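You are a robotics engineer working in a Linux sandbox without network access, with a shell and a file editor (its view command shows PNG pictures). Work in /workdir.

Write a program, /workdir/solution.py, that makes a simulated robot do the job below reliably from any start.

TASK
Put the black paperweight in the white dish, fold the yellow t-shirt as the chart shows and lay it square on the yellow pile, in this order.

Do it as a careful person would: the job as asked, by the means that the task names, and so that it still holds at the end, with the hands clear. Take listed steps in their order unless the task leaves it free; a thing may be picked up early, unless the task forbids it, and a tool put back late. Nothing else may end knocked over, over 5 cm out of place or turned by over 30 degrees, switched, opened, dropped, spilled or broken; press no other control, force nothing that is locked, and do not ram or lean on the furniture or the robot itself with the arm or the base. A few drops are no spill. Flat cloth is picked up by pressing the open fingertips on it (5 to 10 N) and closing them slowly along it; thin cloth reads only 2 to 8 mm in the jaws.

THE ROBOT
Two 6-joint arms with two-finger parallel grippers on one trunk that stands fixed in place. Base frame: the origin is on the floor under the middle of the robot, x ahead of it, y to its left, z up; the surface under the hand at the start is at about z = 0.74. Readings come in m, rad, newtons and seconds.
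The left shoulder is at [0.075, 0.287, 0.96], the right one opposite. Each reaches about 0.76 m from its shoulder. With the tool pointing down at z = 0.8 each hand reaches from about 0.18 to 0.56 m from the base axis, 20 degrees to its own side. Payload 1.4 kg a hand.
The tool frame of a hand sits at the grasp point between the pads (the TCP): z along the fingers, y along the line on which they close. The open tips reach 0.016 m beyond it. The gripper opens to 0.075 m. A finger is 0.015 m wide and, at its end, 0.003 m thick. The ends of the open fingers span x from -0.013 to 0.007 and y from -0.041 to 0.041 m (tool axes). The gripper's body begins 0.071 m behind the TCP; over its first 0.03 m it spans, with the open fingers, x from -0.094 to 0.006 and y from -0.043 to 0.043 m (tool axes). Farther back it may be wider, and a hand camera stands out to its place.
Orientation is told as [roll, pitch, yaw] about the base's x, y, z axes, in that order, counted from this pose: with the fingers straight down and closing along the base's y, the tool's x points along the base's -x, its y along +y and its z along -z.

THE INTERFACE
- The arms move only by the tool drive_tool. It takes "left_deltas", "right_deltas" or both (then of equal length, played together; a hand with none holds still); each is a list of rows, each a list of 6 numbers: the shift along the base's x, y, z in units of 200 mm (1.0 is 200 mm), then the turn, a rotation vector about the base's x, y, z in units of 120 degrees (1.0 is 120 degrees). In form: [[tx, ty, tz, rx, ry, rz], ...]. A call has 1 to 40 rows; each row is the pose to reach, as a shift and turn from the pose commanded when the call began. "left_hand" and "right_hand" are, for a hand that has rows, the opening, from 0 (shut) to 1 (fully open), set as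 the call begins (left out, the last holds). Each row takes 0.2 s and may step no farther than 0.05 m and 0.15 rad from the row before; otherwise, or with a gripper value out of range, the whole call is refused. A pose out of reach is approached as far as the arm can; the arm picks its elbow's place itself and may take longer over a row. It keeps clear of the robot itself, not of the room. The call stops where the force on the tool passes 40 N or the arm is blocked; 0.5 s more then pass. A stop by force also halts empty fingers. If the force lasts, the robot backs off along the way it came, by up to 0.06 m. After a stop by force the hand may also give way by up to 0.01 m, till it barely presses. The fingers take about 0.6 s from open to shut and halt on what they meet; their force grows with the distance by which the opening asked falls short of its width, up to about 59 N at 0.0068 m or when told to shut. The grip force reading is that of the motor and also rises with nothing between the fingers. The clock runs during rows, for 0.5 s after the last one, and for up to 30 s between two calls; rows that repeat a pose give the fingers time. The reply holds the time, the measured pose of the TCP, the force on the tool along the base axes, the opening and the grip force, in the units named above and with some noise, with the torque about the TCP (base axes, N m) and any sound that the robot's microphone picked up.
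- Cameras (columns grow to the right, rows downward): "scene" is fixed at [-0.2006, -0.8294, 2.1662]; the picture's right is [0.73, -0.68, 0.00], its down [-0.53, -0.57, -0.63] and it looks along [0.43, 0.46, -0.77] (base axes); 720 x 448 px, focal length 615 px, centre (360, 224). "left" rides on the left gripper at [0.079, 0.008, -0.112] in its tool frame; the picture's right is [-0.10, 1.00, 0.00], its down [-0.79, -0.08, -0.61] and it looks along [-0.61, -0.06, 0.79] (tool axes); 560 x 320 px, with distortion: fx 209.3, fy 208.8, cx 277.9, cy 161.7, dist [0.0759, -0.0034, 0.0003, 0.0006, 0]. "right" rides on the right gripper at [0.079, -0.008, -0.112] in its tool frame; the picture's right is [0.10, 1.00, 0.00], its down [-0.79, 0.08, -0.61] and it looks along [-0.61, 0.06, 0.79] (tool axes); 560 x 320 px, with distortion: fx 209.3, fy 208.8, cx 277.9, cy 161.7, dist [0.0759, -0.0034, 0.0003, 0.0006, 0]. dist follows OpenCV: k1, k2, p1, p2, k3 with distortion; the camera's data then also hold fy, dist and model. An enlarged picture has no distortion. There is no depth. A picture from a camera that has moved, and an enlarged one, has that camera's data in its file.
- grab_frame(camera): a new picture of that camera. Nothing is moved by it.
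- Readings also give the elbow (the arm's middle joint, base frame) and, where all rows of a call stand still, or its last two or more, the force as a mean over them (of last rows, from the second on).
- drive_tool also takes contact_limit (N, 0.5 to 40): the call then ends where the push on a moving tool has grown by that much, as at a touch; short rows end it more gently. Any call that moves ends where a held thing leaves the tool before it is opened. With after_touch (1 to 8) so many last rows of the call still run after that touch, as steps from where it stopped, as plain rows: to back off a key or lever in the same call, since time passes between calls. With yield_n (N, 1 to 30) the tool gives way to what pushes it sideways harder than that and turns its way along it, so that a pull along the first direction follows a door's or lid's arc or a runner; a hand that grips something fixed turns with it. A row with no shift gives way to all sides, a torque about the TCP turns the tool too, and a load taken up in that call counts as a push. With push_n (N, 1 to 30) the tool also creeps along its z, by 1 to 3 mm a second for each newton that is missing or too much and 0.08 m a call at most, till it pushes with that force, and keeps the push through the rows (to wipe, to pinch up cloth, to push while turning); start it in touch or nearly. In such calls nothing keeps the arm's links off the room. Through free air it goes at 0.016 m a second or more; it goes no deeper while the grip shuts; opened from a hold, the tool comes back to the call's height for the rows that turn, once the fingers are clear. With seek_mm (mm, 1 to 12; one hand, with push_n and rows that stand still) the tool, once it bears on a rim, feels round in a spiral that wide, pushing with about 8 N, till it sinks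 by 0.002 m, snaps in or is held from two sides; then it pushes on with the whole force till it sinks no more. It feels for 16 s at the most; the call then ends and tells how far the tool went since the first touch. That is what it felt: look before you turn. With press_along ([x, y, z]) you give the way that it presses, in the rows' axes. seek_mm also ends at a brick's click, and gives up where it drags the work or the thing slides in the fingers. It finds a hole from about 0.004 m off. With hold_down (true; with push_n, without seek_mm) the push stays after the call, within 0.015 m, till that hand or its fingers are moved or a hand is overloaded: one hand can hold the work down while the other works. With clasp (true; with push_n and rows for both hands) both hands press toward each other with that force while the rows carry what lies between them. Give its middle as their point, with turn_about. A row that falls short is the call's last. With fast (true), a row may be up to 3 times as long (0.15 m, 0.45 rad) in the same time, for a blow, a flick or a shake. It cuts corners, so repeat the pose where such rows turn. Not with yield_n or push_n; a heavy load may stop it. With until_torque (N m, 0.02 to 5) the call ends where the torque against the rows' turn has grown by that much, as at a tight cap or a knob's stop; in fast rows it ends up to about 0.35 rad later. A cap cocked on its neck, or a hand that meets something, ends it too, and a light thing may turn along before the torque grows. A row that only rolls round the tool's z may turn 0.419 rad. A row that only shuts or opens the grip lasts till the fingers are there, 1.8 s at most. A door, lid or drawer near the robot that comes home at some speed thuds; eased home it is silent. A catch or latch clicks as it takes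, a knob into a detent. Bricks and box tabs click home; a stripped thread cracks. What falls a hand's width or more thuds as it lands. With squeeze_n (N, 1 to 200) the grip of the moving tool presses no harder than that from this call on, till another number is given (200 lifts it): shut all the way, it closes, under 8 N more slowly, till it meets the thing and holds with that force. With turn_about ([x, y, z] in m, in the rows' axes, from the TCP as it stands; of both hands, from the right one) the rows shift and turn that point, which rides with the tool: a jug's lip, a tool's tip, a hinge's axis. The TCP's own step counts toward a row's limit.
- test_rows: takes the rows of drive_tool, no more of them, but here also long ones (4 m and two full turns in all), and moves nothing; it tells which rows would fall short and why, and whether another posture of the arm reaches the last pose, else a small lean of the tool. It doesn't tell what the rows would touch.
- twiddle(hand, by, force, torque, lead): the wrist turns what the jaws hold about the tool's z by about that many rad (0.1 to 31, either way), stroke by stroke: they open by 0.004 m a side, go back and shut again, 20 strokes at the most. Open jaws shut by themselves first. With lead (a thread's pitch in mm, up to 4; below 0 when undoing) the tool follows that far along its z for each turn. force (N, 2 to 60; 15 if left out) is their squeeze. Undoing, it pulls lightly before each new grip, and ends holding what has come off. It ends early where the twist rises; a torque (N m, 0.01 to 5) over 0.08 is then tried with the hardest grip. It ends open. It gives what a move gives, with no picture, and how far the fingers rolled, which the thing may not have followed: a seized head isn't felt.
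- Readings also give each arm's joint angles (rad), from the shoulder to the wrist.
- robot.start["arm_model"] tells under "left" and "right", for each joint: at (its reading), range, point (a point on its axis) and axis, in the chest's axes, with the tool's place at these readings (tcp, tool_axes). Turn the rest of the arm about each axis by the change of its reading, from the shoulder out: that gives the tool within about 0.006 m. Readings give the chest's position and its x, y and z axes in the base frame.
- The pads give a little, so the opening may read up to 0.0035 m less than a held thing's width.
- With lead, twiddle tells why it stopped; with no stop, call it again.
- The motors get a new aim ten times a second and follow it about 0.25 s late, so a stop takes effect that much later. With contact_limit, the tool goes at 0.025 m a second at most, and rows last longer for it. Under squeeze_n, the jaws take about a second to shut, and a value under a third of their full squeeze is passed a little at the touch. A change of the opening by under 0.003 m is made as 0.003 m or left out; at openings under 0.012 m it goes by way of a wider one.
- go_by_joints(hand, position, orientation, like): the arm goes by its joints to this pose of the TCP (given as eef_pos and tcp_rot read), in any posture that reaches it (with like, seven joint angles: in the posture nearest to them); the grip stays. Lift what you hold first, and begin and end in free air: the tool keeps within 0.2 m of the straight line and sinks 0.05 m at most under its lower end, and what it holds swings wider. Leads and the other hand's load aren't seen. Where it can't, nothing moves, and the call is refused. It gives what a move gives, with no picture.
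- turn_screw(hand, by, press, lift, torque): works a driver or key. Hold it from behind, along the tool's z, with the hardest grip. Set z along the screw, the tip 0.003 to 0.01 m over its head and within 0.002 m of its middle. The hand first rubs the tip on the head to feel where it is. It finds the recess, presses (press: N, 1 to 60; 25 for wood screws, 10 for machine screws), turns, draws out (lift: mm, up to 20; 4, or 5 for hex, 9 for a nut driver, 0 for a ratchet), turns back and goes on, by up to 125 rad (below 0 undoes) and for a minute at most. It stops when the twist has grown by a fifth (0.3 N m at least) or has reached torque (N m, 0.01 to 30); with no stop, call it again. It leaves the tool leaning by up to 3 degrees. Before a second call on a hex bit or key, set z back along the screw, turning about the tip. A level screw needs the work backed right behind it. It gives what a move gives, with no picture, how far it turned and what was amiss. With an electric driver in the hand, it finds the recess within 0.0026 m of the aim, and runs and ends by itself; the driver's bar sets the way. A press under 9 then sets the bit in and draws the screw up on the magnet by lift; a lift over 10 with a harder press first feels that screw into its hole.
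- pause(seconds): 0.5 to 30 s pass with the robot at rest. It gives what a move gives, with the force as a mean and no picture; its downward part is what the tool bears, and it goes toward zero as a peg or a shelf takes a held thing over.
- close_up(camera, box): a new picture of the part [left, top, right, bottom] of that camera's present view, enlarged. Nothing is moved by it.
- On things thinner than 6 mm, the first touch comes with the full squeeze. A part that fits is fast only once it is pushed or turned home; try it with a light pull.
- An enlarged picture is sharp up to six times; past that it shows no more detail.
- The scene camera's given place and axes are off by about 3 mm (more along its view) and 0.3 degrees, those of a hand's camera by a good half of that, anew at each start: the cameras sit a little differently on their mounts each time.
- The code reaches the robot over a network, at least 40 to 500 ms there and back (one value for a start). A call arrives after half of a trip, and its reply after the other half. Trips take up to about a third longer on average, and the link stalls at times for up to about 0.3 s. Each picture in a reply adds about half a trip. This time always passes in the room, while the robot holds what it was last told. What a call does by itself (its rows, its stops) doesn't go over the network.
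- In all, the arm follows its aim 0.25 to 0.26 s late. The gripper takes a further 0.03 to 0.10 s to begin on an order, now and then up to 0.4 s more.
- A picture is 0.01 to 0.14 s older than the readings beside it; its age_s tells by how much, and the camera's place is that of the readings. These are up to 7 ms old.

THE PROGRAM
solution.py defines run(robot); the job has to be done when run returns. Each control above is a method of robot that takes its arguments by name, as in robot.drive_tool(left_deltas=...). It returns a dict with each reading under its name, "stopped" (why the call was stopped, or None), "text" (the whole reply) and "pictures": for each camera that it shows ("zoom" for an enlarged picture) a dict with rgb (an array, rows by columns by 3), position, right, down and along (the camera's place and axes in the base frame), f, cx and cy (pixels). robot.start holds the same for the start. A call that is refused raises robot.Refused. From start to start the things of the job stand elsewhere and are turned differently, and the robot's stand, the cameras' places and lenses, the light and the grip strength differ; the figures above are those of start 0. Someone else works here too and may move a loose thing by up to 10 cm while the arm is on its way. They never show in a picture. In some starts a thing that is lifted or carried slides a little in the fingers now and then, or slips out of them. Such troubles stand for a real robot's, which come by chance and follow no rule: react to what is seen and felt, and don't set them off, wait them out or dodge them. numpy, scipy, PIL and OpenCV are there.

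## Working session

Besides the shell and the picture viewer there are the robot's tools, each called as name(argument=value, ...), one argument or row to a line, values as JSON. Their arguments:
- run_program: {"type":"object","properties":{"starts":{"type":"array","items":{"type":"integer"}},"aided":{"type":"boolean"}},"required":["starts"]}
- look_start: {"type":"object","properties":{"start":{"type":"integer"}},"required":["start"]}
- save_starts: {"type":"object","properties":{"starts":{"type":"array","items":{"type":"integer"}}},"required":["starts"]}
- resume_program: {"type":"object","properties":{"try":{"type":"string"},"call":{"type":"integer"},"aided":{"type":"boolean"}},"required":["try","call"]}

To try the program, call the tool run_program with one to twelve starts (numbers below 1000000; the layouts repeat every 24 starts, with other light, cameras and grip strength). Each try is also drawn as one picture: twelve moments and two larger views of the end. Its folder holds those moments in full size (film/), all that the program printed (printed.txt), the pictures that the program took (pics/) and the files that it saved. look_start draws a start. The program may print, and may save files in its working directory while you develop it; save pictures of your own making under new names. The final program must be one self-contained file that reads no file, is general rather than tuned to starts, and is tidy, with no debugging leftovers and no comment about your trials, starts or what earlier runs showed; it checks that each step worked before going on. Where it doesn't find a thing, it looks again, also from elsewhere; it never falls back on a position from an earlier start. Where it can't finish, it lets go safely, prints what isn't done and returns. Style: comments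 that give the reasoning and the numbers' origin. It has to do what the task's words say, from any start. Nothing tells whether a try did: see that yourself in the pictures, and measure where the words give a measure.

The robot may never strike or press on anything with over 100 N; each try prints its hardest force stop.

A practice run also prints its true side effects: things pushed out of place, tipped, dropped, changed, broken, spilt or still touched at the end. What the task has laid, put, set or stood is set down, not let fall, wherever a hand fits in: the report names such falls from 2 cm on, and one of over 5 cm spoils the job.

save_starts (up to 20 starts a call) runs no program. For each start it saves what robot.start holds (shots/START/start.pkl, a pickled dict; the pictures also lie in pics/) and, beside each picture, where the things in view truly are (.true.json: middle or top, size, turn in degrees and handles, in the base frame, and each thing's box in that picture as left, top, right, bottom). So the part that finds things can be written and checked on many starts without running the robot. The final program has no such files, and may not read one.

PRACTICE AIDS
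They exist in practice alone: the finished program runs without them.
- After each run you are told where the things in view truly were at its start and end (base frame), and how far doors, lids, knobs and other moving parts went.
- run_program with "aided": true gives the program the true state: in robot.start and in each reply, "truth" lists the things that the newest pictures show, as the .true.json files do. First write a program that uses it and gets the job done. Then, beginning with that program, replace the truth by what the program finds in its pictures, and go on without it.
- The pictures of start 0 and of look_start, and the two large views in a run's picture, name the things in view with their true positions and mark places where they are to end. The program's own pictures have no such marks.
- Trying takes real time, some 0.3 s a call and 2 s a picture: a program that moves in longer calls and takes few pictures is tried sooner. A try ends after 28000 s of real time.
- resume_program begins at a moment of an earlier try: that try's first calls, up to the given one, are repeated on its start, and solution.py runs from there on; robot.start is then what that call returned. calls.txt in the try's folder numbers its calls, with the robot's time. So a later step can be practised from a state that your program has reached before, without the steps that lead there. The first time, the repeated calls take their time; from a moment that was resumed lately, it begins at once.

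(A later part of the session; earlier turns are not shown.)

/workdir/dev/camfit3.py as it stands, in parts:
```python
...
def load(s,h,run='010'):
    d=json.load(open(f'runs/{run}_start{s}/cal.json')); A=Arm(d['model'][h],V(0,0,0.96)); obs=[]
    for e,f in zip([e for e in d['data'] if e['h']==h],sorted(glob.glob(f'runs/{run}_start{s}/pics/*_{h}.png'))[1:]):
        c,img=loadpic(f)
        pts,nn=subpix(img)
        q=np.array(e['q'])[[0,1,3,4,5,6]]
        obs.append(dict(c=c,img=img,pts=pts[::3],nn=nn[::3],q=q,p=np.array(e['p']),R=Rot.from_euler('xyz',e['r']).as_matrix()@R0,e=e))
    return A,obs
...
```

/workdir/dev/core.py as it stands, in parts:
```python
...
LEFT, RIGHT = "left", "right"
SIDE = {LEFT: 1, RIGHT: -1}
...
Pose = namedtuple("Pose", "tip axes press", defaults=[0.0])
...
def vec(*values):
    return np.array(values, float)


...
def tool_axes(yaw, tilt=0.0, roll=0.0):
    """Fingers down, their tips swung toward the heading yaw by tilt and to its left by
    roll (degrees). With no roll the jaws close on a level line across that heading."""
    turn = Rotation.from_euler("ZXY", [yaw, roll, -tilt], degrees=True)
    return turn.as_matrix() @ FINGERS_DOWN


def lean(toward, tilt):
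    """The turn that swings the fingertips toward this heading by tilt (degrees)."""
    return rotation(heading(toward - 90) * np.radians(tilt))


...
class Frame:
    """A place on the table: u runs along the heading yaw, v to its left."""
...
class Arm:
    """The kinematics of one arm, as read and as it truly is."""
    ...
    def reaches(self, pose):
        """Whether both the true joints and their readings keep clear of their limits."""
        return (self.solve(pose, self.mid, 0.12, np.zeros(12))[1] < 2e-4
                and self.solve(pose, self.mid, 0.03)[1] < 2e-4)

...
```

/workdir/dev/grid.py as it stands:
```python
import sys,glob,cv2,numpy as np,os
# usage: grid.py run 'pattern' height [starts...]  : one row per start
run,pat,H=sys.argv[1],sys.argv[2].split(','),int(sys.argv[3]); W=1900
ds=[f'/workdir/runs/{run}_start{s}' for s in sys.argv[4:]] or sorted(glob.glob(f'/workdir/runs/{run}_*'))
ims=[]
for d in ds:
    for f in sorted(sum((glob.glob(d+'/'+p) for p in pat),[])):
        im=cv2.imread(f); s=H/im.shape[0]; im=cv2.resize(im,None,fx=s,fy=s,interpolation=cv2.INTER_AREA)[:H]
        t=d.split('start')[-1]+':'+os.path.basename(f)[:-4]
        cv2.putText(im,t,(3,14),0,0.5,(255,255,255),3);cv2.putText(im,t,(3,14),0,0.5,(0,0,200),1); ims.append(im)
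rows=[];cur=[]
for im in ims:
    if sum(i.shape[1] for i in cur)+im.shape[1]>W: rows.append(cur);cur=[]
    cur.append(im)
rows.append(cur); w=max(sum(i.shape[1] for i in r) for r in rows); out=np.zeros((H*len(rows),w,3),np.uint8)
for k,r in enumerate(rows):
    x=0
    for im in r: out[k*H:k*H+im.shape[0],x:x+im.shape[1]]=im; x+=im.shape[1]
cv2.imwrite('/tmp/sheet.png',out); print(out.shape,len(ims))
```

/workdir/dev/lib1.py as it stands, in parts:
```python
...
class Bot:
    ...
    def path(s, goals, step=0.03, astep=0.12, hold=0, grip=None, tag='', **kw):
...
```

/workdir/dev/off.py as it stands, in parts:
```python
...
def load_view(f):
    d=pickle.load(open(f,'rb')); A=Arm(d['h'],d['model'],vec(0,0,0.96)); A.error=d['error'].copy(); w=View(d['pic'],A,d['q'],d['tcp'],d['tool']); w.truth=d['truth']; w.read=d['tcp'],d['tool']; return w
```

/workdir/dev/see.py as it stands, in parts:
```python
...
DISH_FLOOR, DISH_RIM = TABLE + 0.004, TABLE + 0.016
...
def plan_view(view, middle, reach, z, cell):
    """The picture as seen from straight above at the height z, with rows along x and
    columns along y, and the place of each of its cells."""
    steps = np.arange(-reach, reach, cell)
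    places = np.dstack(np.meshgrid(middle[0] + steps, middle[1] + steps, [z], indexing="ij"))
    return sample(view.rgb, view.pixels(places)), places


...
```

View /tmp/sheet.png

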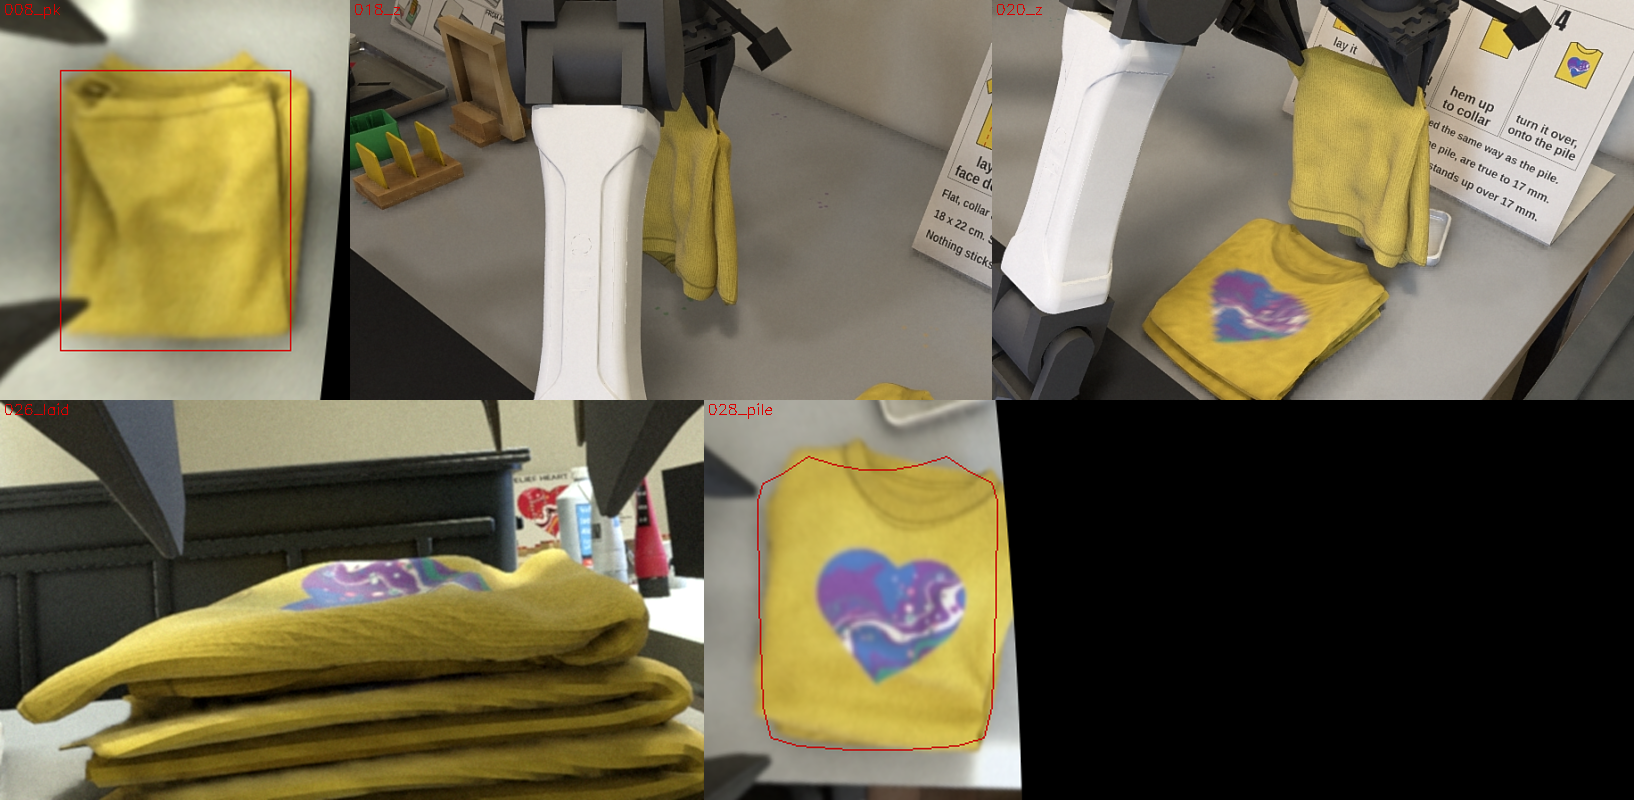

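```bash
cd /workdir; ls runs/038_start3/film; python3 - <<'E'
import cv2,glob,numpy as np
ims=[cv2.imread(f'/workdir/shots/{s}/pics/000_scene.png') for s in (0,2,7,9)]
ims=[cv2.resize(i,(720,448)) for i in ims]
cv2.imwrite('/tmp/sheet.png',np.vstack([np.hstack(ims[:2]),np.hstack(ims[2:])]))
import json
for s in range(12):
    c=json.load(open(f'/workdir/shots/{s}/pics/000_scene.json')); print(s,np.round(c['position'],2),round(c['f']))
E
```

```text
00_0s.png
01_25s.png
02_41s.png
03_65s.png
04_83s.png
05_106s.png
06_132s.png
07_169s.png
08_191s.png
09_232s.png
10_261s.png
11_304s.png
0 [-0.2  -0.83  2.17] 615
1 [-0.27 -0.96  1.52] 615
2 [-0.05  0.48  1.83] 615
3 [-0.02 -0.75  1.33] 615
4 [-0.12 -0.66  1.4 ] 615
5 [ 0.35 -0.78  1.42] 603
6 [0.24 0.55 1.48] 613
7 [-0.15  0.66  2.17] 615
8 [0.18 0.39 1.56] 609
9 [0.29 0.58 1.42] 593
10 [-0.17 -0.94  1.63] 615
11 [-0.15  0.85  2.11] 615
```

View /tmp/sheet.png

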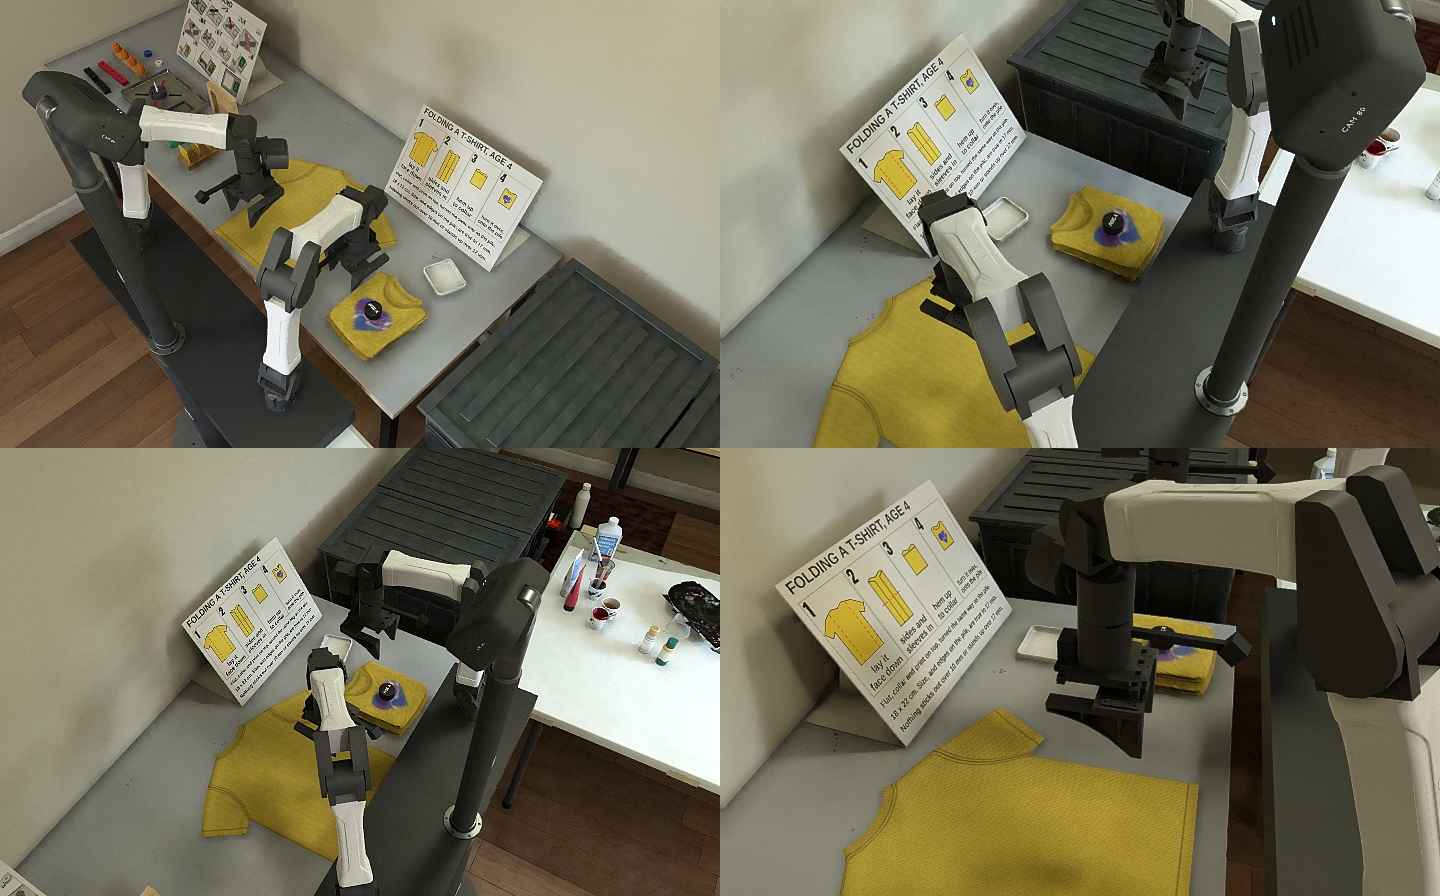

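```bash
cd /workdir; python3 dev/grid.py 038 '*_a.png,*_b.png' 480; grep -h "right edge\|strip \[\|neck \[4\|sleeve\|along\|pinch\|over" runs/038_start2/log.txt runs/038_start5/log.txt | cut -c1-200
```

```text
(960, 1680, 3) 8
    sleeve left 1.0 [-3. -5.] -0.2
    along 0.035 tilt 22.0
[54] pinch  t=88 w=142 l [ 0.494 -0.084  0.748] e=[ -8 -13   4] 2d F=[ 2 -4  8] o=0.0
    sleeve left 1.0 [-4. -8.] 0.0
    along 0.035 tilt 23.0
[63] pinch  t=100 w=197 l [ 0.502 -0.081  0.747] e=[-4 -5  3] 1d F=[-4  1 11] o=3.2
[64] over   t=104 w=235 l [0.509 0.179 0.75 ] e=[-8 -4 -3] 3d F=[ 5 -2  1] o=2.9
    right edge [139.  nan 125. 115. 105.  93.  83.  75.] 0.61
    sleeve left 0.77 [ 8. -3.] -2.4
    along 0.035 tilt 0.0
[79] pinch  t=130 w=329 l [0.495 0.395 0.743] e=[-8  9  2] 3d F=[-3  1 10] o=2.9
[80] over   t=134 w=366 l [0.508 0.144 0.757] e=[-2  0  0] 1d F=[-5  2  3] o=2.9
    strip [ nan 109. 102.  94.  82.  69.  58.  46.] [138.  nan 139. 137. 137. 135.  nan 130.] [ nan  nan 241. 232. 219. 204.  nan 176.] 0.48 nan
    strip [nan nan nan nan nan nan nan nan] [139. 138. 139. 138. 137. 134. 133. 129.] [nan nan nan nan nan nan nan nan] 0.55 nan
    strip [115. 109. 102.  95.  82.  70.  58.  47.] [ nan  nan 140. 138. 137. 135.  nan  nan] [ nan  nan 242. 233. 219. 205.  nan  nan] 0.42 nan
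    sleeve left 1.0 [ 3. -9.] -0.6
    along 0.035 tilt 40.0
[49] pinch  t=79 w=149 l [ 0.569 -0.086  0.751] e=[-2 -5  5] 1d F=[ 3 -2  7] o=3.1
[50] over   t=83 w=185 l [0.582 0.182 0.759] e=[-1  0  3] 1d F=[ 2 -1  0] o=2.8
    right edge [108. 105. 104. 100.  97.  93.  89.  88.] 0.64
    sleeve left 0.85 [ 7. -0.] -0.8
    along 0.035 tilt 8.0
[65] pinch  t=108 w=270 l [0.556 0.387 0.744] e=[-5  9  2] 2d F=[-3  1 11] o=3.7
[66] over   t=112 w=303 l [0.577 0.13  0.763] e=[1 1 4] 1d F=[-3  2  1] o=3.4
    strip [106. 103.  96.  92.  91.  91.  92.  nan] [108.  nan 105. 102.  99.  97.  94.  92.] [214.  nan 201. 194. 190. 188. 186.  nan] 1.0 nan
    strip [nan nan nan nan nan nan nan nan] [107. 105. 104. 101.  98.  95.  92.  90.] [nan nan nan nan nan nan nan nan] 0.73 -0.012
    strip [107. 103.  96.  93.  92.  92.  93.  97.] [ nan  nan 105. 102.  98.  96.  94.  92.] [ nan  nan 201. 195. 190. 188. 187. 188.] 1.0 nan
```

View /tmp/sheet.png

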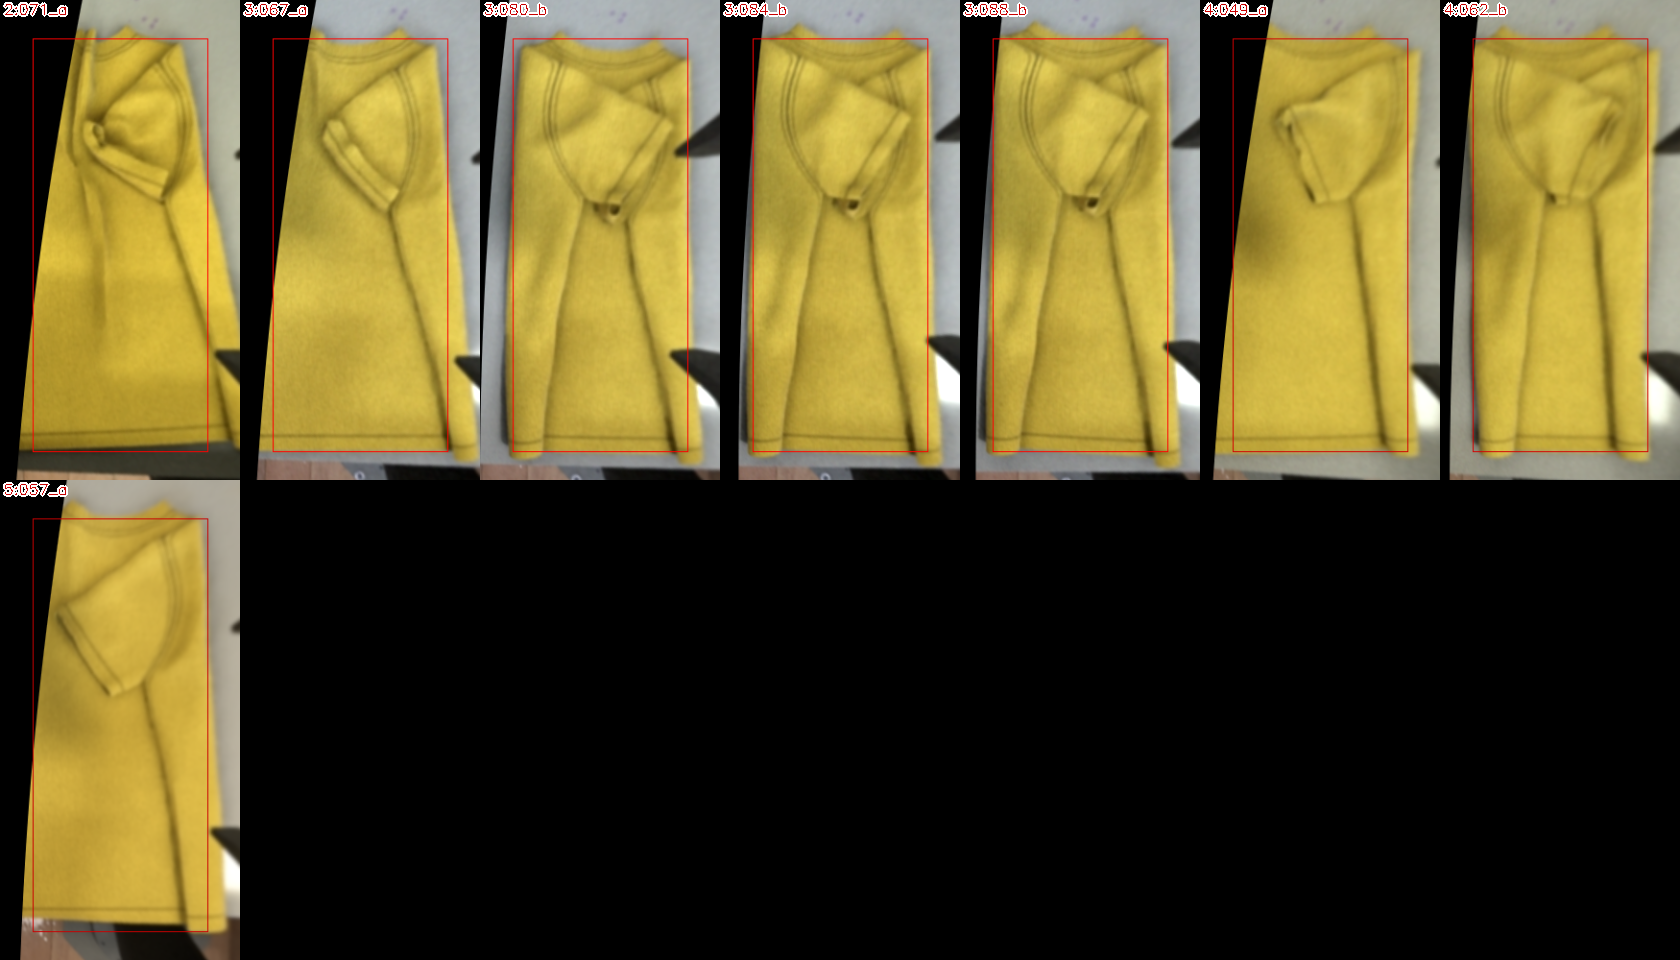

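```bash
cd /workdir; cat > /tmp/r1.py <<'E'
import sys; sys.path.insert(0,'/workdir/dev')
from off import *
st=pickle.load(open('/workdir/shots/0/start.pkl','rb'))
A={h:Arm(h,st['arm_model'][h],vec(0,0,0.96)) for h in SIDE}
piles=[(.411,-.255),(.314,-.274),(.36,-.282),(.415,-.287),(.355,-.321),(.316,-.298),(.42,-.32)]
for tilt,yaw in (35,-90),(40,-90),(40,-80):
  print('tilt',tilt,yaw)
  for p in piles:
    Q=Frame(*p,0); out=[]
    for u,h in [(0.125,0.21),(0.11,0.19),(0.085,0.18),(0.035,0.145),(-0.015,0.10),(-0.055,0.055),(-0.08,0.028)]:
        r=next((m for m in np.arange(0,76,2.5) if A[LEFT].reaches(Pose(Q(u,0.072,0.042+h),lean(0,m)@tool_axes(yaw,tilt)))),None); out.append(r)
    print(p,[None if o is None else float(o) for o in out])
print(np.degrees(A[LEFT].limits).round())
E
python3 /tmp/r1.py
```

```text
tilt 35 -90
(0.411, -0.255) [47.5, 40.0, 35.0, 20.0, 0.0, 0.0, 0.0]
(0.314, -0.274) [32.5, 27.5, 20.0, 2.5, 0.0, 0.0, 0.0]
(0.36, -0.282) [42.5, 37.5, 30.0, 15.0, 0.0, 0.0, 0.0]
(0.415, -0.287) [55.0, 50.0, 42.5, 27.5, 12.5, 0.0, 0.0]
(0.355, -0.321) [55.0, 47.5, 42.5, 27.5, 10.0, 0.0, 0.0]
(0.316, -0.298) [40.0, 35.0, 27.5, 10.0, 0.0, 0.0, 0.0]
(0.42, -0.32) [70.0, 62.5, 55.0, 40.0, 25.0, 10.0, 0.0]
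tilt 40 -90
(0.411, -0.255) [42.5, 35.0, 30.0, 12.5, 0.0, 0.0, 0.0]
(0.314, -0.274) [27.5, 20.0, 12.5, 0.0, 0.0, 0.0, 0.0]
(0.36, -0.282) [37.5, 32.5, 25.0, 7.5, 0.0, 0.0, 0.0]
(0.415, -0.287) [52.5, 45.0, 37.5, 22.5, 5.0, 0.0, 0.0]
(0.355, -0.321) [47.5, 42.5, 35.0, 20.0, 0.0, 0.0, 0.0]
(0.316, -0.298) [32.5, 27.5, 20.0, 2.5, 0.0, 0.0, 0.0]
(0.42, -0.32) [62.5, 57.5, 50.0, 32.5, 17.5, 0.0, 0.0]
tilt 40 -80
(0.411, -0.255) [37.5, 30.0, 22.5, 7.5, 0.0, 0.0, 0.0]
(0.314, -0.274) [20.0, 15.0, 7.5, 0.0, 0.0, 0.0, 0.0]
(0.36, -0.282) [32.5, 27.5, 20.0, 2.5, 0.0, 0.0, 0.0]
(0.415, -0.287) [45.0, 40.0, 32.5, 17.5, 0.0, 0.0, 0.0]
(0.355, -0.321) [42.5, 37.5, 30.0, 15.0, 0.0, 0.0, 0.0]
(0.316, -0.298) [27.5, 22.5, 15.0, 0.0, 0.0, 0.0, 0.0]
(0.42, -0.32) [57.5, 52.5, 45.0, 27.5, 12.5, 0.0, 0.0]
[[-148.  173.]
 [ -88.  118.]
 [   2.  175.]
 [ -88.   88.]
 [   2.  178.]
 [-118.  118.]]
```

```bash
cd /workdir; sed -n 1,24p runs/038_start3/log.txt | cut -c1-170; ls runs/038_start3/*.pkl | head -20 | xargs -n1 basename | tr '\n' ' '
```

```text
shirt [-2.7 -2.2  0.2] [234, 169, 250, 383, 204, 280, 235, 235]
    dish [ 0.614 -0.188  0.744] 0.07
    dish [ 0.624 -0.184  0.744] 0.11
    weight None 0.012
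    pile [ 0.358 -0.286] -4.0 0.96
    weight [ 0.343 -0.286  0.782] 0.0067
    T [ 0.343 -0.277  0.794] [ 0.623 -0.18   0.748] [ 0.36  -0.282  0.771]
    weight [ 0.34  -0.281  0.782] 0.0028
[23] grip   t=41 w=52 r [ 0.347 -0.28   0.785] e=[-4  1 -4] 1d F=[1 0 1] o=44.2
[25] carry  t=46 w=61 r [ 0.625 -0.184  0.802] e=[-2 -1 -2] 0d F=[-6 -2 -1] o=43.9
    dish [ 0.624 -0.184  0.744] 0.071
[29] put    t=50 w=70 r [ 0.628 -0.183  0.756] e=[-6 -1  5] 1d F=[-1  0  6] o=43.9
    T [ 0.624 -0.178  0.756] [ 0.624 -0.179  0.748] [ 0.36  -0.282  0.771]
    dish [ 0.624 -0.184  0.744] 0.103
    weight None 0.012
    pile [ 0.359 -0.288] -4.3 0.98
    weight [ 0.596 -0.212  0.782] 0.0105
    weight [ 0.619 -0.19   0.744] 0.0034
    T [ 0.624 -0.178  0.756] [ 0.624 -0.179  0.748] [ 0.36  -0.282  0.771]
    weight None 0.012
    weight [ 0.628 -0.182  0.744] 0.0029
[41] grip   t=72 w=98 r [ 0.633 -0.182  0.75 ] e=[-1 -3 -1] 1d F=[ 0 -1  3] o=44.5
[43] carry  t=75 w=104 r [ 0.621 -0.187  0.788] e=[ -7  -4 -16] 2d F=[ 7  0 -1] o=43.9
    dish [ 0.626 -0.186  0.744] 0.083
002_left.pkl 003_right.pkl 005_left.pkl 006_right.pkl 008_left.pkl 009_right.pkl 011_left.pkl 012_right.pkl 015_right.pkl 017_right.pkl 019_right.pkl 026_right.pkl 033_right.pkl 035_right.pkl 037_right.pkl 044_right.pkl 051_right.pkl 054_left.pkl 065_left.pkl 067_left.pkl 
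```

```bash
cd /workdir; cat > /tmp/r2.py <<'E'
import sys; sys.path.insert(0,'/workdir/dev')
from off import *
def dbg(*a): pass
exec(open('/workdir/dev/see.py').read())
out=[]
for f in '033','051':
    w=load_view(f'/workdir/runs/038_start3/{f}_right.pkl'); m=vec(.624,-.184,.744)
    image,places=plan_view(w,m,0.11,DISH_FLOOR+0.012,0.002); bright=image.max(2)
    ref=cv2.morphologyEx(bright,cv2.MORPH_CLOSE,np.ones((41,41)))
    dark=bright<=0.42*ref
    dark=cv2.morphologyEx(dark.astype(np.uint8),cv2.MORPH_CLOSE,np.ones((3,3)))
    for c in cv2.findContours(dark,cv2.RETR_EXTERNAL,cv2.CHAIN_APPROX_SIMPLE)[0]:
        h=cv2.convexHull(c); print(f,cv2.minAreaRect(h),cv2.contourArea(c),cv2.contourArea(h))
    out.append(np.hstack([image[...,::-1].astype(np.uint8),np.dstack([dark*255]*3)]))
cv2.imwrite('/tmp/sheet.png',cv2.resize(np.hstack(out),None,fx=3,fy=3))
E
python3 /tmp/r2.py
```

```text
033 ((8.0, 109.0), (0.0, 0.0), 0.0) 0.0 0.0
033 ((94.25000762939453, 108.75001525878906), (1.4142134189605713, 0.7071067094802856), 45.0) 0.5 0.5
033 ((28.5, 105.5), (5.0, 7.0), -0.0) 18.5 22.0
033 ((47.0, 88.0), (0.0, 0.0), 0.0) 0.0 0.0
033 ((107.5, 91.0), (10.0, 3.0), 90.0) 12.5 16.5
033 ((40.499996185302734, 87.50000762939453), (1.4142134189605713, 2.8284268379211426), 45.0) 2.0 2.0
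033 ((60.826595306396484, 64.87799072265625), (50.41714859008789, 30.88425064086914), 80.13418579101562) 807.0 1156.5
033 ((51.0, 15.5), (31.0, 102.0), 90.0) 1434.0 1666.5
051 ((93.5, 109.0), (1.0, 0.0), 180.0) 0.0 0.0
051 ((7.0, 109.0), (0.0, 0.0), 0.0) 0.0 0.0
051 ((64.0, 108.5), (1.0, 0.0), -90.0) 0.0 0.0
051 ((28.0, 106.5), (5.0, 4.0), 90.0) 14.5 16.0
051 ((107.5, 93.0), (12.0, 3.0), 90.0) 17.0 21.0
051 ((59.5, 84.5), (9.0, 39.0), 90.0) 167.0 245.5
051 ((68.97059631347656, 79.88235473632812), (1.212678074836731, 4.365641117095947), 75.96376037597656) 2.0 4.5
051 ((31.0, 40.5), (1.0, 0.0), -90.0) 0.0 0.0
051 ((54.16495132446289, 53.37113952636719), (34.318702697753906, 23.75910186767578), 66.03751373291016) 618.5 638.5
051 ((97.0, 7.0), (0.0, 0.0), 0.0) 0.0 0.0
051 ((52.0, 16.0), (32.0, 104.0), 90.0) 1551.0 1804.0
```

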